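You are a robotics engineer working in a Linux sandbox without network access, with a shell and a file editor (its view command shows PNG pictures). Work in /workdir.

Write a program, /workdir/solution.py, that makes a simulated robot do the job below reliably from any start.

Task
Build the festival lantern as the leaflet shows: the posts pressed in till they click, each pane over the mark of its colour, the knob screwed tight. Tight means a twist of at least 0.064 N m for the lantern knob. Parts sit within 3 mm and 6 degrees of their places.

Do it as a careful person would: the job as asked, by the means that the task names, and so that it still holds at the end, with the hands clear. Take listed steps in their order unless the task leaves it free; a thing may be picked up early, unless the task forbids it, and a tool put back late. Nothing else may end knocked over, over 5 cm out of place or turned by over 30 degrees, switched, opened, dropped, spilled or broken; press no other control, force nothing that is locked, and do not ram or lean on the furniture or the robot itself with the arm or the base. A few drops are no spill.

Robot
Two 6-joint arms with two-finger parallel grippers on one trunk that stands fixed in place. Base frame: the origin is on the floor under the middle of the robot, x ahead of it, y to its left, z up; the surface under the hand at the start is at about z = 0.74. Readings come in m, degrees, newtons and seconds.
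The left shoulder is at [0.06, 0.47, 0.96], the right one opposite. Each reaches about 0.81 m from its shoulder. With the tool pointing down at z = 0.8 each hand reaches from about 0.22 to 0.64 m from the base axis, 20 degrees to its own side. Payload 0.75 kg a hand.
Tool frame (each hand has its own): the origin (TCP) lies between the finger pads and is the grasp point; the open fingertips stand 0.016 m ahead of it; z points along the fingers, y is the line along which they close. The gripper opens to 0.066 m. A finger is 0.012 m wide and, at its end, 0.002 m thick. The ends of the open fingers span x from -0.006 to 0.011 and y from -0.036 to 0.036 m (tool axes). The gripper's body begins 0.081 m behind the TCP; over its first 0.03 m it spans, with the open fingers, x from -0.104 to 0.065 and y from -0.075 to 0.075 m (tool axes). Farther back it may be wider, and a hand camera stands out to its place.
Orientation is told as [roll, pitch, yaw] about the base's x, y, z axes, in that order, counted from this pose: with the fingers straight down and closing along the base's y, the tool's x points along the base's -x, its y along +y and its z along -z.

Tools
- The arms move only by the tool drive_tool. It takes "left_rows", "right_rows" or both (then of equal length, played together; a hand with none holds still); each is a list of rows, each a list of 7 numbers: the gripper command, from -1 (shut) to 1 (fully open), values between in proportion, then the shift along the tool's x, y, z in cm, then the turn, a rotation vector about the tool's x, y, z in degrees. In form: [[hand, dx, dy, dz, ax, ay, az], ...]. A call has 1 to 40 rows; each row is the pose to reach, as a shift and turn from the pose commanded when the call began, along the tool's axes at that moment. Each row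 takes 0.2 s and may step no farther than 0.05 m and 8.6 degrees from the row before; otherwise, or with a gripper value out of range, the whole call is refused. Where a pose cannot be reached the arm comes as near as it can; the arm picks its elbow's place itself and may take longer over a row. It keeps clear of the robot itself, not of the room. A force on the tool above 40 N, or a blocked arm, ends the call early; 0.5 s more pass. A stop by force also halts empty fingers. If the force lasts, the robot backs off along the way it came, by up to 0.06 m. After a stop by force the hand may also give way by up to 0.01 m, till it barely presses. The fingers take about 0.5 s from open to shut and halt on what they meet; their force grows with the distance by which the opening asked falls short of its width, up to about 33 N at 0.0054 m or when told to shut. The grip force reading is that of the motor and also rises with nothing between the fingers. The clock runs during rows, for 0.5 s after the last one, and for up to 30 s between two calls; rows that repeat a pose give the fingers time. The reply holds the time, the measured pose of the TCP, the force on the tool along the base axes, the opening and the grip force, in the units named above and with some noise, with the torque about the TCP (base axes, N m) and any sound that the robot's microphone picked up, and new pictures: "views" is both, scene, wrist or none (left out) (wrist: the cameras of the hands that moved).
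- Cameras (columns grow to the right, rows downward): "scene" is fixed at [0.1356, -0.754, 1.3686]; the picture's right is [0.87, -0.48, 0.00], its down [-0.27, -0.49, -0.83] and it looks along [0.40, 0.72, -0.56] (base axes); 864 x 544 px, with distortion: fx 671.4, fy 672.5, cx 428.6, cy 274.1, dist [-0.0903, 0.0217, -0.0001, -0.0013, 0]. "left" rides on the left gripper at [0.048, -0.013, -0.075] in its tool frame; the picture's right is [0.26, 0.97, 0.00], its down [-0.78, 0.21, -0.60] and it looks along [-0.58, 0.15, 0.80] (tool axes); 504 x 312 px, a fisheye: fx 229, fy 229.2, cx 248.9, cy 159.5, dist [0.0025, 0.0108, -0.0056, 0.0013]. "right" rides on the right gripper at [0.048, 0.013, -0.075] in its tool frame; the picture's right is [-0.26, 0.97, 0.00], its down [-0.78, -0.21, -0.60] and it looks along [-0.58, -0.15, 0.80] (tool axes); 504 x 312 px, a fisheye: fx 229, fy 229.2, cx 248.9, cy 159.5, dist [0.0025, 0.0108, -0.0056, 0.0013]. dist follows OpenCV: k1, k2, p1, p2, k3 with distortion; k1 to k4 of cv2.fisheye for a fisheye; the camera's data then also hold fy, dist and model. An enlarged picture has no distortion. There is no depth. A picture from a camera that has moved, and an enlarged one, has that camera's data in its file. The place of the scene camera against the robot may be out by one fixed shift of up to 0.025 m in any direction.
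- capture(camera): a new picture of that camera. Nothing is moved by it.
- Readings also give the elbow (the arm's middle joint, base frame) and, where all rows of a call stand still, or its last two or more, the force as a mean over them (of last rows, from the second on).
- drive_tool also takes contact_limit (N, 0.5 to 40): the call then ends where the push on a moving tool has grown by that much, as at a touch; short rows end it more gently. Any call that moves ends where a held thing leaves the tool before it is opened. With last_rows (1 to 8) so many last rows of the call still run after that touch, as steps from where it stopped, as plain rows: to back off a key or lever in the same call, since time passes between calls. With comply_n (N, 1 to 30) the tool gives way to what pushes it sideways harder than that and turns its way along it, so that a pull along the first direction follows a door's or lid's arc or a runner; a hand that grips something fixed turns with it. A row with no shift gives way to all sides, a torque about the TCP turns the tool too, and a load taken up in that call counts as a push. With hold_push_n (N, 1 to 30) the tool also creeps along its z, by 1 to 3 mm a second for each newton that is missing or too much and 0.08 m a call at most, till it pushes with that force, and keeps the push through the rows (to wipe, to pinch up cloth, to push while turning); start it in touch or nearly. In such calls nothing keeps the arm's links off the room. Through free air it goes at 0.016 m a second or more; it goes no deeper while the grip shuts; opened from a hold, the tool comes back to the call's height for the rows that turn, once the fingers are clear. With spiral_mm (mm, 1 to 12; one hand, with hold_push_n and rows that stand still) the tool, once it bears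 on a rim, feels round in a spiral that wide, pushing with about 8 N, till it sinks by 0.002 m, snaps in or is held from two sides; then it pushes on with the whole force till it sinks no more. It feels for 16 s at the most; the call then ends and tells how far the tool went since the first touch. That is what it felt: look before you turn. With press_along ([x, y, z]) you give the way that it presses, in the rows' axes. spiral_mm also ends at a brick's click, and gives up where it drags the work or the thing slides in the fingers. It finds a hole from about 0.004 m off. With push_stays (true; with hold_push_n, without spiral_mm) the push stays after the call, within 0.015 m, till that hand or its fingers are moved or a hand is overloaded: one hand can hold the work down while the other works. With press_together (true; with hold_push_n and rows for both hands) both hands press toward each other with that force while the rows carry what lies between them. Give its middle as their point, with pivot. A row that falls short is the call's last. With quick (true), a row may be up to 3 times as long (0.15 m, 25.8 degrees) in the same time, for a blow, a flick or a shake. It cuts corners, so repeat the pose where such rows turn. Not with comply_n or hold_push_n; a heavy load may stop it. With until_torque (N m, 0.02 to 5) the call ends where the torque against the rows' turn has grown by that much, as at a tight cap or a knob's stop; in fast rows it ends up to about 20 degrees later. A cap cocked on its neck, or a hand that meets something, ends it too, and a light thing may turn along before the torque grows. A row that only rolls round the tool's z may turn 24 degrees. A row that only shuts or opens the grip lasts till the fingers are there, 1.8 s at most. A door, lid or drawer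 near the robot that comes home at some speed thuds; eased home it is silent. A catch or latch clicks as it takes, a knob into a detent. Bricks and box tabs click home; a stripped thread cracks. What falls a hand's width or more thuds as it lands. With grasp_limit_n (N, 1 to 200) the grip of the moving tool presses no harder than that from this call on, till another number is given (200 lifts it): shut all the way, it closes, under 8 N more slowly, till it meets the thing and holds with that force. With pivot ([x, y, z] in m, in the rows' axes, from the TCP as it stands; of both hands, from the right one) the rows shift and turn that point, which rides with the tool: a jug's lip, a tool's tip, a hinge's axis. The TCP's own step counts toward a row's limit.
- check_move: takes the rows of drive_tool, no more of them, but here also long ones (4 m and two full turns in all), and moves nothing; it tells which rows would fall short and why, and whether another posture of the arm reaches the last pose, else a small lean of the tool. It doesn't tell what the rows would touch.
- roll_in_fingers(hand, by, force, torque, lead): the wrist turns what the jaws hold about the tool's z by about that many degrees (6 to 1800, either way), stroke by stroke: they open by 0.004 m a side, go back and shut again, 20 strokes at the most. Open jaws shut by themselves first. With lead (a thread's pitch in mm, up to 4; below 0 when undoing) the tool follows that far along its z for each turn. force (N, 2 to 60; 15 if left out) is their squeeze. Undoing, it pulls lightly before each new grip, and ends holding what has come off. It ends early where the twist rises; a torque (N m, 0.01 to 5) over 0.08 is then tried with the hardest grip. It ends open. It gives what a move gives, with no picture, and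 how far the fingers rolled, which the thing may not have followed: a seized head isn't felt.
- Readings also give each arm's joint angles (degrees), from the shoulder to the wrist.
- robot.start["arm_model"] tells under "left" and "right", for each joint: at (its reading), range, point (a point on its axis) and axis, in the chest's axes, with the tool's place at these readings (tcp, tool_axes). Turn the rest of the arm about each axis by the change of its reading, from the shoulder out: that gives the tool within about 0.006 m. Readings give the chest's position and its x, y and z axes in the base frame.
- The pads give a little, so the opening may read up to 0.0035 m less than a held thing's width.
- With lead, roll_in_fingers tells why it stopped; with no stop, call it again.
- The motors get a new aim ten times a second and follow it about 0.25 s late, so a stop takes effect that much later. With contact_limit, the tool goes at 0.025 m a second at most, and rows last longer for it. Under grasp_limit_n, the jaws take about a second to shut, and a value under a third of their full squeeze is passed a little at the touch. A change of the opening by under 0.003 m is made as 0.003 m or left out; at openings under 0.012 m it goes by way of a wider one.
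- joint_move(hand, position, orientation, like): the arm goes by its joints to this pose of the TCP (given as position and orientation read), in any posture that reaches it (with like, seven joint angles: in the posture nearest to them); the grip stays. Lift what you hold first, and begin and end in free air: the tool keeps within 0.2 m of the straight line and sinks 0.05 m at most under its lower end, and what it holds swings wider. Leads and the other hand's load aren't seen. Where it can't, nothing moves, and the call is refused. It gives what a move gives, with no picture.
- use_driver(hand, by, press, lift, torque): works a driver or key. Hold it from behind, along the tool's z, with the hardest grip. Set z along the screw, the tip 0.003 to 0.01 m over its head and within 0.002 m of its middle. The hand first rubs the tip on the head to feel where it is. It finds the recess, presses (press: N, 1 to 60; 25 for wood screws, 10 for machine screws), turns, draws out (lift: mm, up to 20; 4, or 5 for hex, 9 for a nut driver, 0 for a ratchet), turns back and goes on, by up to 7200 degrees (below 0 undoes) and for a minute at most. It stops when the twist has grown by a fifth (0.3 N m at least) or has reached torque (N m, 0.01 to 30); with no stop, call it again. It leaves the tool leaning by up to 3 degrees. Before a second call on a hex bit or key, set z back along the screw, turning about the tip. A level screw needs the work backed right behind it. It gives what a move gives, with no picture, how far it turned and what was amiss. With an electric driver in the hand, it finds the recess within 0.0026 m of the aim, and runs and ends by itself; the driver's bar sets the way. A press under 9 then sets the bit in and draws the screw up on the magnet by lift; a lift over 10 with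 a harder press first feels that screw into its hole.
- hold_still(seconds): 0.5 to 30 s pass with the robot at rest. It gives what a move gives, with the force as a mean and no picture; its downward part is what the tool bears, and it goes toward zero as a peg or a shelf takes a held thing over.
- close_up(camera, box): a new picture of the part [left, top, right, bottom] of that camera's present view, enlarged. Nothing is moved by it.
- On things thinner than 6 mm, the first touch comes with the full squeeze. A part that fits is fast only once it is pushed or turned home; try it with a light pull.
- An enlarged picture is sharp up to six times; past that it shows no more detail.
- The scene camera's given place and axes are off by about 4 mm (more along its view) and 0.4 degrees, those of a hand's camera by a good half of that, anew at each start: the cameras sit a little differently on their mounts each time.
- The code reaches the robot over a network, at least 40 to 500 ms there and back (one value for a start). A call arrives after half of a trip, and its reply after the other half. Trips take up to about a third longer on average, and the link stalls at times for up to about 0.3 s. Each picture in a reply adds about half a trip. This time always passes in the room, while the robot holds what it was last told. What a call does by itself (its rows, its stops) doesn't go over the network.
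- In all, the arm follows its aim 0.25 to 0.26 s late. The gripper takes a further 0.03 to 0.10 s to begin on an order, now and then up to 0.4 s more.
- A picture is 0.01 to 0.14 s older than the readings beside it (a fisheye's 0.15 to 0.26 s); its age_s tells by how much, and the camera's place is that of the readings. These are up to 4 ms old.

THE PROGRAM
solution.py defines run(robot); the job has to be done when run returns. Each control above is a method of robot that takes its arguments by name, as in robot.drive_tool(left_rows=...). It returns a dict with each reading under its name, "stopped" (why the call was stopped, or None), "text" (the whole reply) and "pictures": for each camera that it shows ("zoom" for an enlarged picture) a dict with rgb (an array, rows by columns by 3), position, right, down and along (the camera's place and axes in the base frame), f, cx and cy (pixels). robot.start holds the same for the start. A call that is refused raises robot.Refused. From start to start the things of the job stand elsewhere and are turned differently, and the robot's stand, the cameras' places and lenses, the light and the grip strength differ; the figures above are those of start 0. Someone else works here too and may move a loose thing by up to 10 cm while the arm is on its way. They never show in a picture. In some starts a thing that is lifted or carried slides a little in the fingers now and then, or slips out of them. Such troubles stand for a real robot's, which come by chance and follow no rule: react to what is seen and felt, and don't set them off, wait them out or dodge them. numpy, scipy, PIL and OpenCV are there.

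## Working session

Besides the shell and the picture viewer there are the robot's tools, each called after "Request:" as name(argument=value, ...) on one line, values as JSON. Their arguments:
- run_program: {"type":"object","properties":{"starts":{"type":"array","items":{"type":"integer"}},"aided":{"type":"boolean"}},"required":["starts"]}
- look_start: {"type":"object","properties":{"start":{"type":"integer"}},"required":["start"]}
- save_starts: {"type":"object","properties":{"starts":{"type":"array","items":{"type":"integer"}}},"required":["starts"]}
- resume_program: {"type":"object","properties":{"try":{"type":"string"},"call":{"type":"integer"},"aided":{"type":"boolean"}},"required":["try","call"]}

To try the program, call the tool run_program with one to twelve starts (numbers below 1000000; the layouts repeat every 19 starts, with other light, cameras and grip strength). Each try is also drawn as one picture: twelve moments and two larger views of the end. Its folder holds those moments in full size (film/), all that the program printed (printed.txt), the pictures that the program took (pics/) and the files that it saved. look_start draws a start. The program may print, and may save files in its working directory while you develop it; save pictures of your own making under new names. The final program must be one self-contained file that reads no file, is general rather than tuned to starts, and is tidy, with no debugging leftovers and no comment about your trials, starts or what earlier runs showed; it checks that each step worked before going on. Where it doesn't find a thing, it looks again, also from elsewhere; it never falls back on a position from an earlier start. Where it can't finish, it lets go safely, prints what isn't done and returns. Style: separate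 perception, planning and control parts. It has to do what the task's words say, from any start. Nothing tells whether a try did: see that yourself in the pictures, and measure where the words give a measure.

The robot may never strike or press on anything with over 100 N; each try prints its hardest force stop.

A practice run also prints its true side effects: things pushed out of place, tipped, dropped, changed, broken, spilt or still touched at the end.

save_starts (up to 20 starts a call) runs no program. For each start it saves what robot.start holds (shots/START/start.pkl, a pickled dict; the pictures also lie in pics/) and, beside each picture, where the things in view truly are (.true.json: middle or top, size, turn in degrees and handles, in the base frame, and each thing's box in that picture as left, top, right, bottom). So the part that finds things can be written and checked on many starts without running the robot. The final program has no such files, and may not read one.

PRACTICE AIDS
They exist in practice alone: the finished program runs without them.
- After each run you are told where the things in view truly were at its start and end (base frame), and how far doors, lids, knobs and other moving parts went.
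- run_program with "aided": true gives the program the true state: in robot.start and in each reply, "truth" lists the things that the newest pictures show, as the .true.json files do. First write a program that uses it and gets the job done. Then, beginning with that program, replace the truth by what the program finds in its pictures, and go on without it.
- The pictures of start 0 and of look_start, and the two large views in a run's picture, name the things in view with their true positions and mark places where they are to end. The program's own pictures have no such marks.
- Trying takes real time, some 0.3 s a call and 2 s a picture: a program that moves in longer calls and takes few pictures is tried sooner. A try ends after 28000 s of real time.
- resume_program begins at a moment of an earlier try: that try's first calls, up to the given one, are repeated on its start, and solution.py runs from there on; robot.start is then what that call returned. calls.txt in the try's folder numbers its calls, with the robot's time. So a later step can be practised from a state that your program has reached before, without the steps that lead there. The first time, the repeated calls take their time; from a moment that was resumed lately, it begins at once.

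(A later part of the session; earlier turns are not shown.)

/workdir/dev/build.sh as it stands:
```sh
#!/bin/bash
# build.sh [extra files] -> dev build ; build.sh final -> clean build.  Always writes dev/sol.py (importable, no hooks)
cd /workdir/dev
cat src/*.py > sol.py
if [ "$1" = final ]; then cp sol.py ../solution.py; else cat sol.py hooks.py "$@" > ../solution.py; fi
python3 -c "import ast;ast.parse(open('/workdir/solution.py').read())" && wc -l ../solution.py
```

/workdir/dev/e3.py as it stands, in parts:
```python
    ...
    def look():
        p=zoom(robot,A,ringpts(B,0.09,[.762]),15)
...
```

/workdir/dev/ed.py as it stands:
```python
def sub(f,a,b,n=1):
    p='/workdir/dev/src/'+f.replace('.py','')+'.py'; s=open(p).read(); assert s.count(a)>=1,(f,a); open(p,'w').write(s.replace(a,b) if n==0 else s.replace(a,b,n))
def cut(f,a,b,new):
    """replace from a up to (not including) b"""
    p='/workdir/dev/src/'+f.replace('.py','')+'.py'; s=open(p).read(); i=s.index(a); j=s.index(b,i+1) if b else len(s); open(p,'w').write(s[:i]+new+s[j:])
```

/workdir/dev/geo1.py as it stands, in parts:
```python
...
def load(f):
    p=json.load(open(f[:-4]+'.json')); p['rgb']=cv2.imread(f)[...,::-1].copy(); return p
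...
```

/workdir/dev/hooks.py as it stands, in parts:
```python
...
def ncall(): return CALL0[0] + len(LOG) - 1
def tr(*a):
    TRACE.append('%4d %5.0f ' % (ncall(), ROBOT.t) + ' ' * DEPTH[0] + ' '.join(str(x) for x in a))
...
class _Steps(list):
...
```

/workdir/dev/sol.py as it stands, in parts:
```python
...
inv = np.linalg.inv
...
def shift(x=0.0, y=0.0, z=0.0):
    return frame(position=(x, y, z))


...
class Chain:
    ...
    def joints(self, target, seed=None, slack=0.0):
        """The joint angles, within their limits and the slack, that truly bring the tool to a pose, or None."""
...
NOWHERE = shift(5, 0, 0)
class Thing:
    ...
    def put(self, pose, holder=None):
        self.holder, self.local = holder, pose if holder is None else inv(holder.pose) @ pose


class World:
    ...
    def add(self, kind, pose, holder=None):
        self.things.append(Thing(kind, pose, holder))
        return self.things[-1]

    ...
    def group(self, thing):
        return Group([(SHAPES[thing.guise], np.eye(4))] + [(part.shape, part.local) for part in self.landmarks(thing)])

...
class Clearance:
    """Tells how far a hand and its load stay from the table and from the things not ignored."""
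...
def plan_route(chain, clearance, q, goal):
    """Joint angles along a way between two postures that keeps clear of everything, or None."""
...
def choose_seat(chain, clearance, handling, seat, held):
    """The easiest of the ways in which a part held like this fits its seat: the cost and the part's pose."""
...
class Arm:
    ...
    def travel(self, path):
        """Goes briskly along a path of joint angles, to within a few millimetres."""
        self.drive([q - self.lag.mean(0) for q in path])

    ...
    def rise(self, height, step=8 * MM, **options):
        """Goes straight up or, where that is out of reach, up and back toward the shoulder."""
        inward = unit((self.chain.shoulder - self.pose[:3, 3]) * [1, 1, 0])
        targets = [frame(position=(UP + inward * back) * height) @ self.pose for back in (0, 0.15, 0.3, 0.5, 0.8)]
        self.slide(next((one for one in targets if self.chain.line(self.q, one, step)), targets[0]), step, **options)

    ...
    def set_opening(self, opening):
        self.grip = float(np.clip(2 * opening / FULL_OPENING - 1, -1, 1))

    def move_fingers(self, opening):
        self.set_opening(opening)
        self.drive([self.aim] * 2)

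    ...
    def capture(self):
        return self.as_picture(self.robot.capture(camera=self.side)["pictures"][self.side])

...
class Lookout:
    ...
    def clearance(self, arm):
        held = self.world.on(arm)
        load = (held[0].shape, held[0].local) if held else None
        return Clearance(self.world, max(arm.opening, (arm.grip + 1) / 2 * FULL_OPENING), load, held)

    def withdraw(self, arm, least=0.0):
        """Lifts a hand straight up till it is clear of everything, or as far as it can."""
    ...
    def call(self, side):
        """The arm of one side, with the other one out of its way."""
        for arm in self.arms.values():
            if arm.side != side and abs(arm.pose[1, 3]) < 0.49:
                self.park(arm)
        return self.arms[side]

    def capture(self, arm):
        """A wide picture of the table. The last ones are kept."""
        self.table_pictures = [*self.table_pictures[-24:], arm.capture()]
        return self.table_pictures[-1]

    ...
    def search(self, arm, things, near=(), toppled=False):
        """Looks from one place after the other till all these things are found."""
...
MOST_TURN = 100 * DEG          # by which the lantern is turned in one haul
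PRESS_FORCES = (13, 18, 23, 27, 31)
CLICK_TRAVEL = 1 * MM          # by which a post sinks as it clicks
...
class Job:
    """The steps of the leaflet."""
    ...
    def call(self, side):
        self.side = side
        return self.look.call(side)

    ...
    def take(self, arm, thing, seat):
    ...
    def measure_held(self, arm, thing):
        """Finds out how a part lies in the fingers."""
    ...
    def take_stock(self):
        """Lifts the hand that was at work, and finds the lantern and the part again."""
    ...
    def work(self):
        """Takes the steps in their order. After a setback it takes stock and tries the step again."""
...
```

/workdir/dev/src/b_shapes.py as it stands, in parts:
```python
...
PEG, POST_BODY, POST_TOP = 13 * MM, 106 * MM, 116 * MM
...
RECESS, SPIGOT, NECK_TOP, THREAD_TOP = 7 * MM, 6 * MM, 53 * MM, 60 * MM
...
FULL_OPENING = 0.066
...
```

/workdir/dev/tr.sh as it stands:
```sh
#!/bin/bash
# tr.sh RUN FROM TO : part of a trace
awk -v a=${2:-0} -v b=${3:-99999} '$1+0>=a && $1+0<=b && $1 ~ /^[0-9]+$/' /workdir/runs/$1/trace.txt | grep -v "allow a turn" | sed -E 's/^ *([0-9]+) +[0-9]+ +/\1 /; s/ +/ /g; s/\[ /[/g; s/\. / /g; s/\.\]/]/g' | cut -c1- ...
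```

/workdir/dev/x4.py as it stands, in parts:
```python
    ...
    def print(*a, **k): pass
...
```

Request:
run_program(starts=[165,166,167,168,171,172,175,177])

```text
start 165: the program ran to its end; ended at 1287 s after 675 calls; force stops 0; side effects: none; picture: runs/035_start165/film.png
truly, at the start (base frame, m): lantern base middle [0.363, -0.008, 0.751], turned 40.0 degrees; electric candle middle [0.583, -0.184, 0.769], turned -52.0 degrees; pink lantern pane middle [0.463, 0.306, 0.796], turned -88.0 degrees; orange lantern pane middle [0.326, 0.3, 0.796], turned -88.0 degrees; teal lantern pane middle [0.509, 0.307, 0.796], turned -88.0 degrees; pink lantern pane middle [0.555, 0.309, 0.796], turned -88.0 degrees; orange lantern pane middle [0.417, 0.304, 0.796], turned -88.0 degrees; teal lantern pane middle [0.372, 0.302, 0.796], turned -88.0 degrees; lantern crown ring middle [0.362, -0.29, 0.757], turned -90.0 degrees; lantern dome middle [0.506, -0.304, 0.776], turned 168.0 degrees; lantern post middle [0.33, 0.18, 0.81], turned -88.0 degrees; lantern post middle [0.376, 0.182, 0.81], turned -88.0 degrees; lantern post middle [0.422, 0.184, 0.81], turned -88.0 degrees; lantern post middle [0.468, 0.186, 0.81], turned -88.0 degrees; lantern post middle [0.514, 0.187, 0.81], turned -88.0 degrees; lantern post middle [0.56, 0.189, 0.81], turned -88.0 degrees
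truly, at the end (base frame, m): lantern base middle [0.318, -0.012, 0.751], turned -156.0 degrees; pink lantern pane middle [0.286, -0.055, 0.814], turned 144.0 degrees; orange lantern pane middle [0.34, -0.061, 0.814], turned 25.0 degrees; teal lantern pane middle [0.265, -0.006, 0.814], turned -96.0 degrees; pink lantern pane middle [0.349, 0.033, 0.814], turned -36.0 degrees; orange lantern pane middle [0.295, 0.037, 0.814], turned 24.0 degrees; teal lantern pane middle [0.371, -0.017, 0.814], turned 85.0 degrees; lantern crown ring middle [0.317, -0.013, 0.873], turned -36.0 degrees; lantern dome middle [0.317, -0.014, 0.904], turned -154.0 degrees; lantern post middle [0.324, 0.05, 0.813], turned 25.0 degrees; lantern post middle [0.267, 0.024, 0.813], turned 24.0 degrees; lantern post middle [0.374, 0.014, 0.813], turned 24.0 degrees; lantern post middle [0.261, -0.037, 0.813], turned 24.0 degrees; lantern post middle [0.368, -0.048, 0.813], turned 24.0 degrees; lantern post middle [0.312, -0.073, 0.813], turned 83.0 degrees; lantern knob middle [0.317, -0.014, 0.938], turned 17.0 degrees
The lantern is built and its knob is tight.
left to do 0 []
real 1713 s pics 162 cpu 86

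start 166: the program ran to its end; ended at 1342 s after 703 calls; force stops 0; side effects: none; picture: runs/035_start166/film.png
truly, at the start (base frame, m): lantern base middle [0.425, -0.002, 0.751], turned 30.0 degrees; electric candle middle [0.686, -0.346, 0.769], turned 154.0 degrees; pink lantern pane middle [0.462, 0.315, 0.796], turned -99.0 degrees; orange lantern pane middle [0.325, 0.336, 0.796], turned -99.0 degrees; teal lantern pane middle [0.507, 0.308, 0.796], turned -99.0 degrees; pink lantern pane middle [0.553, 0.301, 0.796], turned -99.0 degrees; orange lantern pane middle [0.416, 0.322, 0.796], turned -99.0 degrees; teal lantern pane middle [0.371, 0.329, 0.796], turned -99.0 degrees; lantern crown ring middle [0.362, -0.29, 0.757], turned -90.0 degrees; lantern dome middle [0.498, -0.29, 0.776], turned -90.0 degrees; lantern post middle [0.307, 0.217, 0.81], turned -99.0 degrees; lantern post middle [0.353, 0.21, 0.81], turned -99.0 degrees; lantern post middle [0.398, 0.203, 0.81], turned -99.0 degrees; lantern post middle [0.444, 0.196, 0.81], turned -99.0 degrees; lantern post middle [0.489, 0.189, 0.81], turned -99.0 degrees; lantern post middle [0.535, 0.183, 0.81], turned -99.0 degrees
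truly, at the end (base frame, m): lantern base middle [0.312, -0.015, 0.751], turned -155.0 degrees; pink lantern pane middle [0.281, -0.059, 0.814], turned 144.0 degrees; orange lantern pane middle [0.334, -0.064, 0.814], turned -155.0 degrees; teal lantern pane middle [0.259, -0.009, 0.814], turned -96.0 degrees; pink lantern pane middle [0.343, 0.029, 0.814], turned -35.0 degrees; orange lantern pane middle [0.289, 0.034, 0.814], turned 25.0 degrees; teal lantern pane middle [0.366, -0.02, 0.814], turned 86.0 degrees; lantern crown ring middle [0.312, -0.015, 0.873], turned -95.0 degrees; lantern dome middle [0.311, -0.017, 0.904], turned -85.0 degrees; lantern post middle [0.261, 0.021, 0.813], turned 25.0 degrees; lantern post middle [0.318, 0.047, 0.813], turned 24.0 degrees; lantern post middle [0.256, -0.041, 0.813], turned 25.0 degrees; lantern post middle [0.368, 0.011, 0.813], turned 25.0 degrees; lantern post middle [0.306, -0.076, 0.813], turned 25.0 degrees; lantern post middle [0.363, -0.05, 0.813], turned 25.0 degrees; lantern knob middle [0.311, -0.017, 0.938], turned -169.0 degrees
The lantern is built and its knob is tight.
left to do 0 ['555:stopped in row 6 (right hand): the held thing left the tool; the commanded pose is now the measured one']
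real 1729 s pics 171 cpu 91

start 167: the program ran to its end; ended at 1234 s after 700 calls; force stops 0; side effects: none; picture: runs/035_start167/film.png
truly, at the start (base frame, m): lantern base middle [0.446, 0.049, 0.751], turned 176.0 degrees; electric candle middle [0.58, -0.139, 0.769], turned -96.0 degrees; pink lantern pane middle [0.48, 0.385, 0.796], turned -98.0 degrees; orange lantern pane middle [0.343, 0.404, 0.796], turned -98.0 degrees; teal lantern pane middle [0.525, 0.379, 0.796], turned -98.0 degrees; pink lantern pane middle [0.571, 0.373, 0.796], turned -98.0 degrees; orange lantern pane middle [0.434, 0.391, 0.796], turned -98.0 degrees; teal lantern pane middle [0.389, 0.397, 0.796], turned -98.0 degrees; lantern crown ring middle [0.362, -0.24, 0.757], turned -90.0 degrees; lantern dome middle [0.498, -0.24, 0.776], turned -90.0 degrees; lantern post middle [0.327, 0.285, 0.81], turned -98.0 degrees; lantern post middle [0.373, 0.279, 0.81], turned -98.0 degrees; lantern post middle [0.418, 0.272, 0.81], turned -98.0 degrees; lantern post middle [0.464, 0.266, 0.81], turned -98.0 degrees; lantern post middle [0.51, 0.26, 0.81], turned -98.0 degrees; lantern knob middle [0.429, -0.374, 0.754], turned 91.0 degrees
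truly, at the end (base frame, m): lantern base middle [0.319, -0.011, 0.751], turned 24.0 degrees; electric candle middle [0.319, -0.012, 0.784], turned 108.0 degrees; pink lantern pane middle [0.288, -0.055, 0.814], turned 144.0 degrees; orange lantern pane middle [0.341, -0.061, 0.814], turned 25.0 degrees; teal lantern pane middle [0.265, -0.006, 0.814], turned -96.0 degrees; orange lantern pane middle [0.297, 0.038, 0.814], turned 24.0 degrees; teal lantern pane middle [0.373, -0.017, 0.814], turned 85.0 degrees; lantern crown ring middle [0.319, -0.012, 0.873], turned -96.0 degrees; lantern dome middle [0.318, -0.013, 0.904], turned -97.0 degrees; lantern post middle [0.269, 0.025, 0.813], turned 24.0 degrees; lantern post middle [0.325, 0.05, 0.813], turned 23.0 degrees; lantern post middle [0.263, -0.037, 0.813], turned 24.0 degrees; lantern post middle [0.376, 0.014, 0.813], turned 27.0 degrees; lantern post middle [0.313, -0.073, 0.813], turned 24.0 degrees; lantern post middle [0.37, -0.048, 0.813], turned 25.0 degrees; lantern knob middle [0.318, -0.013, 0.938], turned 20.0 degrees
The lantern is built and its knob is tight.
left to do 0 []
real 1659 s pics 161 cpu 88

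start 168: the program ran to its end; ended at 990 s after 623 calls; force stops 0; side effects: none; picture: runs/035_start168/film.png
truly, at the start (base frame, m): lantern base middle [0.274, -0.092, 0.751], turned 178.0 degrees; electric candle middle [0.484, -0.224, 0.769], turned -169.0 degrees; pink lantern pane middle [0.37, 0.288, 0.796], turned -95.0 degrees; orange lantern pane middle [0.232, 0.3, 0.796], turned -95.0 degrees; teal lantern pane middle [0.416, 0.284, 0.796], turned -95.0 degrees; pink lantern pane middle [0.461, 0.28, 0.796], turned -95.0 degrees; orange lantern pane middle [0.324, 0.292, 0.796], turned -95.0 degrees; teal lantern pane middle [0.278, 0.296, 0.796], turned -95.0 degrees; lantern crown ring middle [0.262, -0.34, 0.757], turned -90.0 degrees; lantern dome middle [0.333, -0.512, 0.772], turned 87.0 degrees; lantern post middle [0.222, 0.181, 0.81], turned -95.0 degrees; lantern post middle [0.268, 0.177, 0.81], turned -95.0 degrees; lantern post middle [0.314, 0.173, 0.81], turned -95.0 degrees; lantern post middle [0.359, 0.169, 0.81], turned -95.0 degrees; lantern post middle [0.405, 0.165, 0.81], turned -95.0 degrees; lantern post middle [0.451, 0.161, 0.81], turned -95.0 degrees
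truly, at the end (base frame, m): lantern base middle [0.296, -0.034, 0.751], turned 20.0 degrees; electric candle middle [0.296, -0.033, 0.783], turned 31.0 degrees; pink lantern pane middle [0.261, -0.074, 0.814], turned 140.0 degrees; orange lantern pane middle [0.314, -0.084, 0.814], turned -160.0 degrees; teal lantern pane middle [0.243, -0.023, 0.814], turned -100.0 degrees; pink lantern pane middle [0.331, 0.007, 0.814], turned -40.0 degrees; orange lantern pane middle [0.279, 0.017, 0.814], turned 20.0 degrees; teal lantern pane middle [0.349, -0.044, 0.814], turned 80.0 degrees; lantern crown ring middle [0.296, -0.034, 0.873], turned -100.0 degrees; lantern dome middle [0.295, -0.036, 0.904], turned 46.0 degrees; lantern post middle [0.249, 0.007, 0.813], turned 20.0 degrees; lantern post middle [0.307, 0.027, 0.813], turned 19.0 degrees; lantern post middle [0.238, -0.054, 0.813], turned 20.0 degrees; lantern post middle [0.355, -0.013, 0.813], turned 20.0 degrees; lantern post middle [0.285, -0.095, 0.813], turned 19.0 degrees; lantern post middle [0.343, -0.074, 0.813], turned 80.0 degrees
The lantern is built and its knob is tight.
left to do 0 []
real 1477 s pics 152 cpu 84

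start 171: the program ran to its end; ended at 1122 s after 670 calls; force stops 0; side effects: none; picture: runs/035_start171/film.png
truly, at the start (base frame, m): lantern base middle [0.466, 0.046, 0.751], turned -140.0 degrees; electric candle middle [0.555, -0.152, 0.773], turned -90.0 degrees; pink lantern pane middle [0.514, 0.369, 0.796], turned -92.0 degrees; orange lantern pane middle [0.376, 0.373, 0.796], turned -92.0 degrees; teal lantern pane middle [0.56, 0.367, 0.796], turned -92.0 degrees; pink lantern pane middle [0.606, 0.366, 0.796], turned -92.0 degrees; orange lantern pane middle [0.468, 0.37, 0.796], turned -92.0 degrees; teal lantern pane middle [0.422, 0.371, 0.796], turned -92.0 degrees; lantern crown ring middle [0.412, -0.24, 0.757], turned -90.0 degrees; lantern dome middle [0.556, -0.291, 0.776], turned 67.0 degrees; lantern post middle [0.373, 0.253, 0.81], turned -92.0 degrees; lantern post middle [0.419, 0.251, 0.81], turned -92.0 degrees; lantern post middle [0.465, 0.25, 0.81], turned -92.0 degrees; lantern post middle [0.511, 0.249, 0.81], turned -92.0 degrees; lantern post middle [0.557, 0.247, 0.81], turned -92.0 degrees; lantern post middle [0.603, 0.246, 0.81], turned -92.0 degrees
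truly, at the end (base frame, m): lantern base middle [0.346, -0.027, 0.751], turned 25.0 degrees; pink lantern pane middle [0.315, -0.072, 0.814], turned 145.0 degrees; orange lantern pane middle [0.369, -0.076, 0.814], turned 25.0 degrees; teal lantern pane middle [0.292, -0.023, 0.814], turned -95.0 degrees; pink lantern pane middle [0.376, 0.017, 0.814], turned -35.0 degrees; orange lantern pane middle [0.323, 0.021, 0.814], turned -155.0 degrees; teal lantern pane middle [0.4, -0.031, 0.814], turned 86.0 degrees; lantern crown ring middle [0.345, -0.028, 0.873], turned -95.0 degrees; lantern dome middle [0.344, -0.029, 0.904], turned 77.0 degrees; lantern post middle [0.351, 0.035, 0.813], turned 25.0 degrees; lantern post middle [0.295, 0.008, 0.813], turned 25.0 degrees; lantern post middle [0.402, -0.001, 0.813], turned 26.0 degrees; lantern post middle [0.29, -0.054, 0.813], turned 25.0 degrees; lantern post middle [0.397, -0.063, 0.813], turned 21.0 degrees; lantern post middle [0.341, -0.089, 0.813], turned 26.0 degrees; lantern knob middle [0.344, -0.029, 0.938], turned -102.0 degrees
The lantern is built and its knob is tight.
left to do 0 []
real 1596 s pics 154 cpu 93

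start 172: the program ran to its end; ended at 1266 s after 705 calls; force stops 0; side effects: none; picture: runs/035_start172/film.png
truly, at the start (base frame, m): lantern base middle [0.367, 0.059, 0.751], turned 34.0 degrees; electric candle middle [0.48, -0.152, 0.773], turned 18.0 degrees; pink lantern pane middle [0.398, 0.374, 0.796], turned -84.0 degrees; orange lantern pane middle [0.261, 0.36, 0.796], turned -84.0 degrees; teal lantern pane middle [0.444, 0.378, 0.796], turned -84.0 degrees; pink lantern pane middle [0.49, 0.383, 0.796], turned -84.0 degrees; orange lantern pane middle [0.352, 0.369, 0.796], turned -84.0 degrees; teal lantern pane middle [0.307, 0.364, 0.796], turned -84.0 degrees; lantern crown ring middle [0.312, -0.24, 0.757], turned -90.0 degrees; lantern dome middle [0.457, -0.282, 0.777], turned 27.0 degrees; lantern post middle [0.273, 0.241, 0.81], turned -84.0 degrees; lantern post middle [0.318, 0.245, 0.81], turned -84.0 degrees; lantern post middle [0.364, 0.25, 0.81], turned -84.0 degrees; lantern post middle [0.41, 0.254, 0.81], turned -84.0 degrees; lantern post middle [0.456, 0.259, 0.81], turned -84.0 degrees; lantern knob middle [0.344, -0.379, 0.754], turned -9.0 degrees
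truly, at the end (base frame, m): lantern base middle [0.317, -0.015, 0.751], turned -158.0 degrees; pink lantern pane middle [0.284, -0.058, 0.814], turned 142.0 degrees; orange lantern pane middle [0.338, -0.064, 0.814], turned -157.0 degrees; teal lantern pane middle [0.265, -0.007, 0.814], turned -98.0 degrees; pink lantern pane middle [0.35, 0.029, 0.814], turned -38.0 degrees; orange lantern pane middle [0.297, 0.035, 0.814], turned 22.0 degrees; teal lantern pane middle [0.37, -0.022, 0.814], turned 83.0 degrees; lantern crown ring middle [0.317, -0.015, 0.873], turned -38.0 degrees; lantern dome middle [0.316, -0.016, 0.904], turned -30.0 degrees; lantern post middle [0.268, 0.023, 0.813], turned 23.0 degrees; lantern post middle [0.326, 0.047, 0.813], turned 22.0 degrees; lantern post middle [0.26, -0.038, 0.813], turned 22.0 degrees; lantern post middle [0.375, 0.009, 0.813], turned 22.0 degrees; lantern post middle [0.309, -0.076, 0.813], turned 22.0 degrees; lantern post middle [0.366, -0.053, 0.813], turned 83.0 degrees; lantern knob middle [0.316, -0.016, 0.938], turned -46.0 degrees
The lantern is built and its knob is tight.
left to do 0 ['511:stopped in row 6 (right hand): the held thing left the tool; the commanded pose is now the measured one', '579:the knob is not where it was']
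real 1707 s pics 175 cpu 95

start 175: the program ran to its end; ended at 1297 s after 687 calls; force stops 0; side effects: none; picture: runs/035_start175/film.png
truly, at the start (base frame, m): lantern base middle [0.314, 0.054, 0.751], turned -107.0 degrees; electric candle middle [0.535, -0.259, 0.769], turned 61.0 degrees; pink lantern pane middle [0.364, 0.379, 0.796], turned -94.0 degrees; orange lantern pane middle [0.226, 0.39, 0.796], turned -94.0 degrees; teal lantern pane middle [0.41, 0.376, 0.796], turned -94.0 degrees; pink lantern pane middle [0.456, 0.372, 0.796], turned -94.0 degrees; orange lantern pane middle [0.318, 0.383, 0.796], turned -94.0 degrees; teal lantern pane middle [0.272, 0.386, 0.796], turned -94.0 degrees; lantern crown ring middle [0.262, -0.24, 0.757], turned -90.0 degrees; lantern dome middle [0.398, -0.24, 0.776], turned -90.0 degrees; lantern post middle [0.217, 0.27, 0.81], turned -94.0 degrees; lantern post middle [0.263, 0.266, 0.81], turned -94.0 degrees; lantern post middle [0.309, 0.263, 0.81], turned -94.0 degrees; lantern post middle [0.355, 0.259, 0.81], turned -94.0 degrees; lantern post middle [0.401, 0.256, 0.81], turned -94.0 degrees; lantern post middle [0.447, 0.252, 0.81], turned -94.0 degrees
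truly, at the end (base frame, m): lantern base middle [0.293, -0.005, 0.751], turned 23.0 degrees; pink lantern pane middle [0.26, -0.048, 0.814], turned 144.0 degrees; orange lantern pane middle [0.313, -0.055, 0.814], turned 22.0 degrees; teal lantern pane middle [0.239, 0.003, 0.814], turned -98.0 degrees; pink lantern pane middle [0.325, 0.038, 0.814], turned -38.0 degrees; orange lantern pane middle [0.272, 0.045, 0.814], turned 22.0 degrees; teal lantern pane middle [0.346, -0.012, 0.814], turned 82.0 degrees; lantern crown ring middle [0.293, -0.006, 0.873], turned -97.0 degrees; lantern dome middle [0.293, -0.007, 0.904], turned 101.0 degrees; lantern post middle [0.301, 0.057, 0.813], turned 25.0 degrees; lantern post middle [0.243, 0.033, 0.813], turned 22.0 degrees; lantern post middle [0.35, 0.019, 0.813], turned 23.0 degrees; lantern post middle [0.235, -0.029, 0.813], turned 21.0 degrees; lantern post middle [0.342, -0.043, 0.813], turned 23.0 degrees; lantern post middle [0.285, -0.066, 0.813], turned 23.0 degrees; lantern knob middle [0.293, -0.007, 0.938], turned 141.0 degrees
The lantern is built and its knob is tight.
left to do 0 []
real 1815 s pics 162 cpu 87

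start 177: the program ran to its end; ended at 1342 s after 721 calls; force stops 0; side effects: none; picture: runs/035_start177/film.png
truly, at the start (base frame, m): lantern base middle [0.387, -0.153, 0.751], turned 13.0 degrees; electric candle middle [0.604, -0.514, 0.769], turned -167.0 degrees; pink lantern pane middle [0.4, 0.188, 0.796], turned -85.0 degrees; orange lantern pane middle [0.263, 0.175, 0.796], turned -85.0 degrees; teal lantern pane middle [0.446, 0.193, 0.796], turned -85.0 degrees; pink lantern pane middle [0.492, 0.197, 0.796], turned -85.0 degrees; orange lantern pane middle [0.354, 0.184, 0.796], turned -85.0 degrees; teal lantern pane middle [0.309, 0.18, 0.796], turned -85.0 degrees; lantern crown ring middle [0.312, -0.44, 0.757], turned -90.0 degrees; lantern dome middle [0.448, -0.44, 0.776], turned -90.0 degrees; lantern post middle [0.274, 0.056, 0.81], turned -85.0 degrees; lantern post middle [0.32, 0.06, 0.81], turned -85.0 degrees; lantern post middle [0.366, 0.064, 0.81], turned -85.0 degrees; lantern post middle [0.411, 0.069, 0.81], turned -85.0 degrees; lantern post middle [0.457, 0.073, 0.81], turned -85.0 degrees; lantern post middle [0.503, 0.077, 0.81], turned -85.0 degrees
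truly, at the end (base frame, m): lantern base middle [0.295, -0.079, 0.751], turned -123.0 degrees; pink lantern pane middle [0.293, -0.133, 0.814], turned 177.0 degrees; orange lantern pane middle [0.341, -0.108, 0.814], turned 57.0 degrees; teal lantern pane middle [0.248, -0.103, 0.814], turned -63.0 degrees; pink lantern pane middle [0.298, -0.026, 0.814], turned -3.0 degrees; orange lantern pane middle [0.25, -0.049, 0.814], turned -123.0 degrees; teal lantern pane middle [0.343, -0.055, 0.814], turned 117.0 degrees; lantern crown ring middle [0.295, -0.08, 0.873], turned -63.0 degrees; lantern dome middle [0.295, -0.081, 0.904], turned -47.0 degrees; lantern post middle [0.267, -0.024, 0.813], turned -2.0 degrees; lantern post middle [0.329, -0.027, 0.813], turned 58.0 degrees; lantern post middle [0.234, -0.076, 0.813], turned 117.0 degrees; lantern post middle [0.357, -0.082, 0.813], turned -1.0 degrees; lantern post middle [0.262, -0.131, 0.813], turned 58.0 degrees; lantern post middle [0.324, -0.134, 0.813], turned 118.0 degrees; lantern knob middle [0.295, -0.081, 0.938], turned 19.0 degrees
The lantern is built and its knob is tight.
left to do 0 []
real 1779 s pics 170 cpu 89
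```

```bash
cd /workdir; cp -r dev/src dev/src_035; cat > dev/m53.py <<'E'
import re,glob,numpy as np,sys
np.set_printoptions(suppress=True,precision=1,linewidth=200)
A=[]
for f in sorted(glob.glob('runs/0[2-9]*/trace.txt')):
    if f<'runs/'+sys.argv[1]: continue
    L=open(f).read().split('\n'); last=None; n=0; side=''
    for i,l in enumerate(L):
        if '> sits_right' in l and 'post' in l and i+1<len(L):
            m=re.search(r'share ([\d.]+) n \d+ \[(.*?)\]',L[i+1])
            if m: last=float(m.group(2).split()[5])
        if 'CKPT a post' in l: b=last;last=None; n=0; c=int(l.split()[0])
        if '> press_home' in l: side=l.split()[4]
        n+='bear_down' in l
        if 'CKPT pressing' in l:
            A.append((b,b if last is None else last,n))
            if abs(A[-1][1])>2.4: print(f[5:17],c,side,A[-1])
A=np.array(A); print(len(A),'before sd',A[:,0].std(),np.abs(A[:,0]).max(),'after sd',A[:,1].std(),np.percentile(np.abs(A[:,1]),[50,90,99,100]),'clicked early',(A[:,2]==0).sum())
E
python3 dev/m53.py 029
```

```text
030_start156 222 left (-0.2, 2.9, 1)
033_start161 259 left (0.4, 3.3, 1)
035_start171 264 left (-1.0, -3.4, 1)
196 before sd 0.9488177391052595 6.5 after sd 0.8132433804946508 [0.4 1.1 2.9 3.4] clicked early 49
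```

```bash
cd /workdir && W=150 dev/tr.sh 035_start171 264 277; W=150 dev/tr.sh 033_start161 260 272 | grep "fit\|sink\|bear\|settle\|fingers"; W=150 dev/tr.sh 030_start156 223 235 | grep "fit\|sink\|bear\|settle\|fingers"
```

```text
264 fit#88 base pic 264 share 0.91 n 196 [-0.5 -0.1 -0.2 0 0 0 ] at [345.8 -25.6 761.2]
264 > sits_right left post
264 fit#89 post pic 264 share 0.82 n 153 [-0.1 0.3 0.2 0.1 0 -1 ] at [291.5 4.8 761.3]
264 < sits_right True
264 CKPT a post
264 > press_post
264 > grasp left post 0.0130 0.0255
264 > approach left post 0.0130 0.0255
265 go [292.5 1.8 902.7] [65 37 64 -3 78 10]
266 fit#90 post pic 266 share 0.93 n 173 [0.4 0.2 0 0.2 0.1 -0.8] at [292.1 4.8 761.2]
267 creep 1 miss [0 0.7 1.8 0.1 0 0.2] F [2.7 -5.8 -0.5] op 12.6
268 creep 2 miss [0.3 0.3 -0.3 0 0 -0.2] F [-1 -0.1 2.2] op 12.6
268 > close_in left
269 settle miss 0.20 calls 1 wl -0.22 q [65 38 66 -3 75 9]
270 sink [0.5 -0.3 1 ] F [-2.3 3.2 2.2]
271 move_fingers op 6.5 f 33
271 > press_home left post
272 ! drive_tool {'heard': 'snap'}
272 bear_down 13 at [293.8 1.6 882.3] F [1.2 -1.5 9.4] op 6.5
273 < press_home True
275 move_fingers op 30.4 f 0
276 creep 5 miss [0 -0.2 0.7 0 -0.2 -0.1] F [0.4 -1.3 -2.2] op 30.4
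276 > check_seated left post
277 fit#91 base pic 277 share 0.91 n 185 [-0.7 0.6 -0 0.1 -0 -0.5] at [345.2 -25 761.2]
277 > sits_right left post
277 fit#92 post pic 277 share 0.85 n 162 [-0.1 0.2 -0.7 0.1 0 -3.4] at [291.2 5.9 760.5]
277 < sits_right True
277 CKPT pressing a post in
277 > set_post
277 > mount left post
277 > take left post
277 > approach left post 0.0380 0.0540
261 fit#248 post pic 261 share 0.95 n 187 [-0.5 0.5 0.2 0.2 0.2 0.8] at [343.6 -17.9 761.6]
263 settle miss 0.96 calls 0 wl -0.16 q [60 50 42 1 87 -6]
264 sink [-1.2 0.6 1.5] F [1.3 -1.8 4.9]
265 move_fingers op 6.5 f 33
266 bear_down 13 at [344.8 -19.7 883.3] F [-0.5 1.3 11.4] op 6.5
269 move_fingers op 30.4 f 0
271 fit#249 base pic 271 share 0.97 n 227 [1.4 1.4 0.2 0 -0 0.5] at [288.3 -40.8 761.6]
271 fit#250 post pic 271 share 0.87 n 167 [-0.3 0.2 -1.1 0.1 0.2 3.3] at [345.1 -16.3 760.5]
224 fit#93 post pic 224 share 0.90 n 200 [0.4 0.2 -0.2 0.2 0.1 -0.3] at [241.4 -30.2 762.3]
228 settle miss 0.70 calls 2 wl -0.18 q [71 41 60 -1 79 8]
229 sink [-0.2 -0.6 1.1] F [-0.9 4.1 2.3]
230 move_fingers op 6.6 f 26
231 bear_down 13 at [243.2 -34.2 883.6] F [2.1 -5.4 12.8] op 6.6
234 move_fingers op 29.8 f 0
```

```bash
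cd /workdir && for f in runs/0[2-3]*/trace.txt; do awk -v f=${f:5:12} '/> (take|stand_up|haul) ?/{k=$4" "$6} /> (pick_up|line_up|lower|haul)/{s=$4} /! drive_tool.*held thing left/{print f,$1,k,s,$7,$8}' $f; done; for f in runs/0[2-3]*/trace.txt; do grep -H "RAISE" $f | grep -v "held thing left" | awk '{printf "%s %s %s\n", substr($1,6,12), $2, substr($0,index($0,"RAISE")+6,60)}'; done | awk '$1>"027"' | grep -v "^028\|^029\|^031\|^032\|^033"
```

```text
020_start101 498 haul 0.0340 haul row 10
020_start101 511 haul 0.0340 haul row 12
020_start101 524 haul 0.0340 haul row 9
020_start101 536 haul 0.0340 haul row 8
020_start101 550 haul 0.0340 haul row 7
020_start104 382 haul 0.0340 haul row 9
020_start111 369 haul 0.0340 haul row 10
020_start111 382 haul 0.0340 haul row 11
020_start112 424 haul 0.0340 haul row 20
020_start113 395 haul 0.0340 haul row 16
030_start155 589 take dome lower row 7
030_start156 604 take knob lower row 7
032_start156 373 stand_up candle pick_up row 7
033_start151 658 take knob line_up row 14
034_start176 97 take candle pick_up row 7
035_start166 555 take dome line_up row 6
035_start172 511 take ring line_up row 6
027_start132 373 Upset the pane is not in the fingers
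027_start132 380 Upset the pane is not in the fingers
027_start132 387 Upset the pane is not in the fingers
027_start132 394 Upset the pane is not in the fingers
027_start132 401 Upset the pane is not in the fingers
027_start132 408 Upset the pane is not in the fingers
027_start133 421 Upset the pane does not sit right
030_start151 335 Trouble the seat of the pane is out of reach
030_start154 71 Upset the candle is not where it was
030_start154 105 Upset the lantern is not where it was
030_start154 156 Trouble cannot find the base
030_start156 72 Upset the candle is not where it was
030_start156 619 Upset the knob is not where it was
030_start156 688 Trouble cannot find the knob
034_start166 369 Trouble the post does not click
034_start170 73 Upset the candle is not where it was
034_start172 411 Upset the lantern is not where it was
034_start172 507 Trouble the pane does not go in
035_start172 579 Upset the knob is not where it was
```

```bash
cd /workdir && W=130 dev/tr.sh 035_start172 507 530 | grep -v "creep\|> \(sits\|rec\)"; echo; W=130 dev/tr.sh 035_start166 551 572 | grep -v "creep\|> \(sits\|rec\)"
```

```text
507 sink [0.5 0.1 0.6] F [-0.7 -1.5 0.5]
507 > pick_up right ring 0.0250
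508 move_fingers op 28.4 f 31
509 > put_in right ring
509 > line_up right ring
510 fit#154 ring pic 510 share 0.77 n 121 [0.2 -0.4 0.2 0 -0 0 ] at [314.6 -236.8 781 ]
511 ! drive_tool stopped in row 6 (right hand): the held thing left the tool; the commanded pose is now the measured one {'heard':
511 RAISE Upset stopped in row 6 (right hand): the held thing left the tool; the commanded pose is now the measured one
511 > take_stock
512 move_fingers op 20.1 f 0
515 go [265.8 -104.7 954.1] [61 9 100 -2 63 -0]
516 fit#155 base pic 516 share 0.71 n 1242 [-0.3 0.3 0.4 0.1 -0.1 -0.1] at [316.6 -11.8 761.3]
516 > find_part right ring
517 go [290.8 -56.3 983.2] [61 18 82 -2 72 -0]
518 fit#156 ring pic 518 share 0.37 n 97 [0.2 -0.1 -0.8 0.5 -0.4 0.7] at [316.7 -12.1 866.5]
518 < sits_right False
519 go [335.9 -56.7 983 ] [53 26 69 7 82 -65]
520 fit#157 ring pic 520 share 0.36 n 94 [1 -0.1 -0.3 0.5 0.4 -0.2] at [317.6 -12.1 866.9]
520 < sits_right False
521 go [267.5 -18.8 983 ] [69 26 69 -11 82 64]
522 fit#158 ring pic 522 share 0.40 n 104 [-0.8 0.2 0.1 -0.6 -0 3.7] at [315.7 -11.8 867.3]
522 < sits_right False
522 > search right
523 go [285.7 -301 1041 ] [37 -14 109 -2 87 -0]
524 fit#159 tray pic 524 share 0.53 n 53 [-2.5 -0 -0.5 -0 -0.3 0.6] at [345.5 -258 739.5]
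524 fit#160 tray pic 524 share 0.60 n 60 [-3 -2.2 0 -0.1 0.1 0.6] at [345 -218.2 740 ]
525 fit#161 tray pic 525 share 0.60 n 57 [3.1 3.3 0.1 1 0.2 0.2] at [348.2 -214.9 740.1]
525 < recognise True
525 > search right
526 go [241 -296.9 1042 ] [44 -20 115 -2 87 -0]
527 fit#162 ring pic 527 share 0.45 n 138 [-0.6 2.7 -0.2 0.2 -0.1 -1.2] at [338.4 -291.3 750.8]
528 fit#163 ring pic 528 share 0.81 n 239 [3.3 2.5 -0.3 -3.9 3.2 0.3] at [341.7 -288.8 750.5]
528 < recognise True
528 > set_ring
528 > mount right ring
528 > take right ring
528 > approach right ring 0.0520 0.0321
529 go [322.6 -236 802.8] [42 22 115 -3 50 19]
530 fit#164 ring pic 530 share 0.81 n 173 [-0.6 -0.3 -0.2 0 0 0 ] at [341.1 -289.1 750.3]

551 sink [0.6 -0.4 0.4] F [-2.2 -0.8 0.5]
551 > pick_up right dome 0.0250
552 move_fingers op 21.6 f 33
553 > put_in right dome
553 > line_up right dome
554 fit#168 dome pic 554 share 0.85 n 96 [-0.8 -0.1 -0.3 -0.1 1.5 0.4] at [504.3 -292.6 766.8]
555 ! drive_tool stopped in row 6 (right hand): the held thing left the tool; the commanded pose is now the measured one {'heard':
555 RAISE Upset stopped in row 6 (right hand): the held thing left the tool; the commanded pose is now the measured one
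555 > take_stock
556 move_fingers op 20.0 f 0
559 go [271.2 -101.6 951.7] [61 9 100 -1 63 -2]
560 fit#169 base pic 560 share 0.71 n 245 [0.8 -0.2 0.3 -0.1 -0.3 -0.1] at [321.9 -14.5 760.1]
560 > find_part right dome
561 go [295.6 -58.1 1003.5] [61 17 80 -1 75 -2]
562 fit#170 dome pic 562 share 0.14 n 18 [0.3 0 -0.5 -0.2 0.3 0 ] at [321.9 -14.5 870.6]
562 < sits_right False
563 go [341.4 -60 1003.7] [53 25 66 8 86 -66]
564 fit#171 dome pic 564 share 0.14 n 18 [0.3 -0.6 -1.8 0.7 0.4 0 ] at [321.9 -15 869.3]
564 < sits_right False
565 go [272.3 -20.5 1004.3] [69 25 66 -10 86 61]
566 fit#172 dome pic 566 share 0.20 n 34 [2.8 0.2 6.1 0.4 0.1 0 ] at [324.4 -14.3 877.2]
566 < sits_right False
566 > search right
567 go [390.9 -332.1 1037.2] [23 0 94 -1 88 -2]
568 fit#173 tray pic 568 share 0.75 n 76 [5 1 -0.1 -0.2 -0 -0.4] at [446 -293 739.9]
568 fit#174 tray pic 568 share 0.57 n 64 [-0 0.8 -0.4 0 0.1 -0.4] at [462 -293.2 739.6]
569 fit#175 tray pic 569 share 0.65 n 78 [1.3 0.4 -0 0.6 -0.1 0 ] at [447.3 -292.6 739.9]
569 < recognise True
569 > search right
570 go [396.2 -320.6 1044.5] [25 2 91 -1 89 -2]
571 fit#176 dome pic 571 share 0.68 n 119 [-1.6 2.3 0.9 -1.6 1.7 0 ] at [517.4 -294.7 744.9]
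571 fit#177 dome pic 571 share 0.00 n 0 [0 0 0 0 0 0] at [714 -195 740]
571 fit#178 dome pic 571 share 0.34 n 60 [-0.6 -4.1 -0.2 1.6 -0.6 -0 ] at [509.4 -283.1 743.9]
572 fit#179 dome pic 572 share 0.69 n 122 [0.1 1.1 -0.3 0.4 2.8 -0.1] at [517.5 -293.7 744.6]
572 < recognise True
572 > set_dome
572 > mount right dome
572 > take right dome
572 > approach right dome 0.0480 0.0371
```

```bash
cd /workdir/dev && python3 - <<'E'
import pickle,numpy as np
np.set_printoptions(suppress=True,precision=1,linewidth=200)
for run,c in (('035_start166',555),('035_start172',511),('033_start151',658),('034_start176',97),('030_start155',589),('030_start156',604),('032_start156',373)):
    L=pickle.load(open('../runs/%s/log.pkl'%run,'rb'))['log']
    prev=[x for x in L[:c] if 'right_position' in x[2]]
    g=[x for x in prev if x[1].get('right_rows',[[0]])[0][0]>-.99][-1]
    n,k,r=L[c]; print(run,'grasp at',g[2]['right_position'],g[2]['t'],'prev',prev[-1][2]['right_position'],prev[-1][2]['t'],'stop',r['right_position'],r['t'],'rows',len(k['right_rows']),r.get('heard'))
    if len(k['right_rows'])>8: print('    z',np.array(k['right_rows'])[:,3])
E
```

```text
035_start166 grasp at [0.5017, -0.2914, 0.8021] 1055.1 prev [0.5013, -0.2917, 0.8266] 1059.0 stop [0.4906, -0.2753, 0.9534] 1062.5 rows 16 thud
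    z [ -2.3  -5.5  -8.8 -12.1 -12.1 -12.1 -12.2 -12.3 -12.4 -12.5 -12.6 -12.7 -12.8 -12.9 -13.  -13. ]
035_start172 grasp at [0.2887, -0.1945, 0.7709] 920.9 prev [0.2897, -0.1938, 0.7998] 924.4 stop [0.2888, -0.1841, 0.9348] 927.4 rows 15 thud
    z [ -2.9  -6.1  -9.4 -12.7 -12.7 -12.7 -12.8 -12.9 -12.9 -13.  -13.1 -13.1 -13.1 -11.7 -11.7]
033_start151 grasp at [0.4555, -0.5749, 0.7632] 1141.3 prev [0.4586, -0.576, 0.7907] 1144.6 stop [0.3187, -0.1863, 0.9674] 1148.9 rows 17 thud
    z [ -0.7  -2.1  -3.4  -4.8  -6.1  -7.5  -8.8 -10.2 -11.6 -12.9 -14.3 -15.7 -17.1 -18.5 -19.8 -21.2 -21.2]
034_start176 grasp at [0.64, -0.4068, 0.7849] 213.8 prev [0.64, -0.4068, 0.7848] 215.9 stop [0.6399, -0.4069, 0.8085] 218.3 rows 7 None
030_start155 grasp at [0.5006, -0.2841, 0.802] 1025.9 prev [0.5005, -0.2842, 0.8018] 1027.7 stop [0.5023, -0.2831, 0.8308] 1029.8 rows 7 None
030_start156 grasp at [0.3226, -0.406, 0.7641] 1063.0 prev [0.3229, -0.4062, 0.7638] 1064.2 stop [0.3289, -0.4049, 0.7945] 1066.1 rows 7 None
032_start156 grasp at [0.5176, -0.2962, 0.7811] 641.6 prev [0.518, -0.2957, 0.7812] 643.4 stop [0.5169, -0.2955, 0.8061] 645.6 rows 7 None
```

```bash
cd /workdir/dev && cat x_drop2.py; cat resume.sh; for s in 165 168 171 177; do grep "CKPT" ../runs/035_start$s/trace.txt | tail -6 | head -4 | awk '{printf "%s %s %s; ", $1,$4,$5}'; echo; done
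```

```text
DROPS = []
def prepare(job):
    slide = Arm.slide
    def slide2(self, target, *a, **k):
        held = JOB.world.on(self)
        if held and sys._getframe(1).f_code.co_name == 'pick_up' and sys._getframe(3).f_code.co_name == 'take':
            thing = held[0]
            if thing.kind in ('knob', 'candle') and not any(t is thing for t in DROPS):
                DROPS.append(thing)
                slide(self, target, *a, **k)
                cl = JOB.look.clearance(self)
                for ang in (45, -45, 30, -30, 0):
                    t = shift(z=0.004) @ self.pose @ shift(*PAD) @ frame(turn(np.array([0, ang * DEG, 0]))) @ shift(*-PAD)
                    if self.chain.line(self.q, t, 0.005) is not None and cl(t) > 0.004: break
                slide(self, t, free=False)
                tr('INJECT drop', thing.kind, thing.position * 1e3)
                self.move_fingers(self.opening + 0.008); self.move_fingers(0)
                return
        return slide(self, target, *a, **k)
    Arm.slide = slide2
#!/bin/bash
# resume.sh RUN:CALL,RUN:CALL [extra files] : dev build that resumes from checkpoints
cd /workdir/dev; python3 - "$1" <<'P'
import pickle,sys,zlib,base64
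out=[]
for a in sys.argv[1].split(','):
    run,c=a.split(':'); c=int(c); d=pickle.load(open('/workdir/runs/%s/log.pkl'%run,'rb'))
    t=[float(l.split()[1]) for l in open('/workdir/runs/%s/trace.txt'%run) if 'CKPT' in l and int(l.split()[0])==c][0]
    out.append((c,base64.b64encode(zlib.compress(d['ckpt'][c])),t))
open('/workdir/tmp/resume.py','w').write('\nRESUME = %r\n'%out)
P
shift; ./build.sh /workdir/tmp/resume.py "$@"
525 a pane; 550 the ring; 574 the dome; 596 the knob; 
452 a pane; 477 the ring; 505 the dome; 528 the knob; 
504 a pane; 530 the ring; 552 the dome; 579 the knob; 
563 a pane; 591 the ring; 615 the dome; 639 the knob; 
```

```bash
cd /workdir/dev && python3 - <<'E'
from ed import *
sub('h_job','PRESS_FORCES = (13,','PRESS_FORCES = (7, 13,')
E
cat > x_drop3.py <<'E'

KINDS = ('ring', 'dome') * 4
def experiment(robot):
    job = Job(robot); job.steps = _Steps(job.steps[:2]); job.work()
    rnd = np.random.default_rng(int(time.time() * 1e3) % 100000); arm = job.call('right'); dead = set(); out = []
    seats = dict(ring=shift(z=POST_BODY), dome=shift(z=0.111), knob=shift(z=0.171), candle=shift(z=-RECESS))
    def truth(kind):
        t = [t for t in (robot.capture(camera='scene').get('truth') or []) if kind in t['name'] and 'tray' not in t['name']]
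        return ([int(v * 1e3) for v in t[0]['centre']], t[0].get('tilt')) if t else None
    for n, kind in enumerate(KINDS):
        if kind in dead: continue
        thing = getattr(job, kind); job.part, job.seat = thing, seats[kind]
        try:
            for attempt in range(4):
                try:
                    if attempt: job.take_stock()
                    if thing.holder is not arm: job.take(arm, thing, job.seat)
                    job.measure_held(arm, thing); break
                except Upset:
                    if attempt == 3: raise
            h = thing.handling
            pose = choose_seat(arm.chain, Clearance(job.world, h.opening, ignore=[thing]), h, job.base.pose @ job.seat, thing.local)[1]
            path = plan_route(arm.chain, job.look.clearance(arm), arm.q, arm.chain.joints(shift(z=h.depth + h.watch) @ pose @ inv(thing.local)))
            top = arm.chain.pose(path[-1])[2, 3]; u = rnd.random()
            arm.rise(max(0.01, (top - arm.pose[2, 3]) * min(u * 3, 1)), 0.03, free=False)
            path = plan_route(arm.chain, job.look.clearance(arm), arm.q, path[-1]); k = int(max(u - 0.33, 0) * 0.7 * len(path))
            if k: arm.travel(path[:k])
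            at = (thing.position * 1e3).astype(int).tolist(); tr('INJECT', kind, at)
            arm.set_opening(arm.opening + 0.005); arm.travel(path[k:k + 2]); arm.move_fingers(0)
            out.append((ncall(), kind, at, truth(kind))); tr('LANDED', out[-1])
            job.take_stock()
        except Trouble as e:
            out.append((ncall(), kind, 'FAILED', str(e)[:40])); dead.add(kind); thing.put(NOWHERE)
            arm.move_fingers(FULL_OPENING); job.look.withdraw(arm, 0.03)
    open('drops.txt', 'w').write('\n'.join(map(str, out)) + '\n')
E
./build.sh x_drop3.py
```

```text
2546 ../solution.py
```

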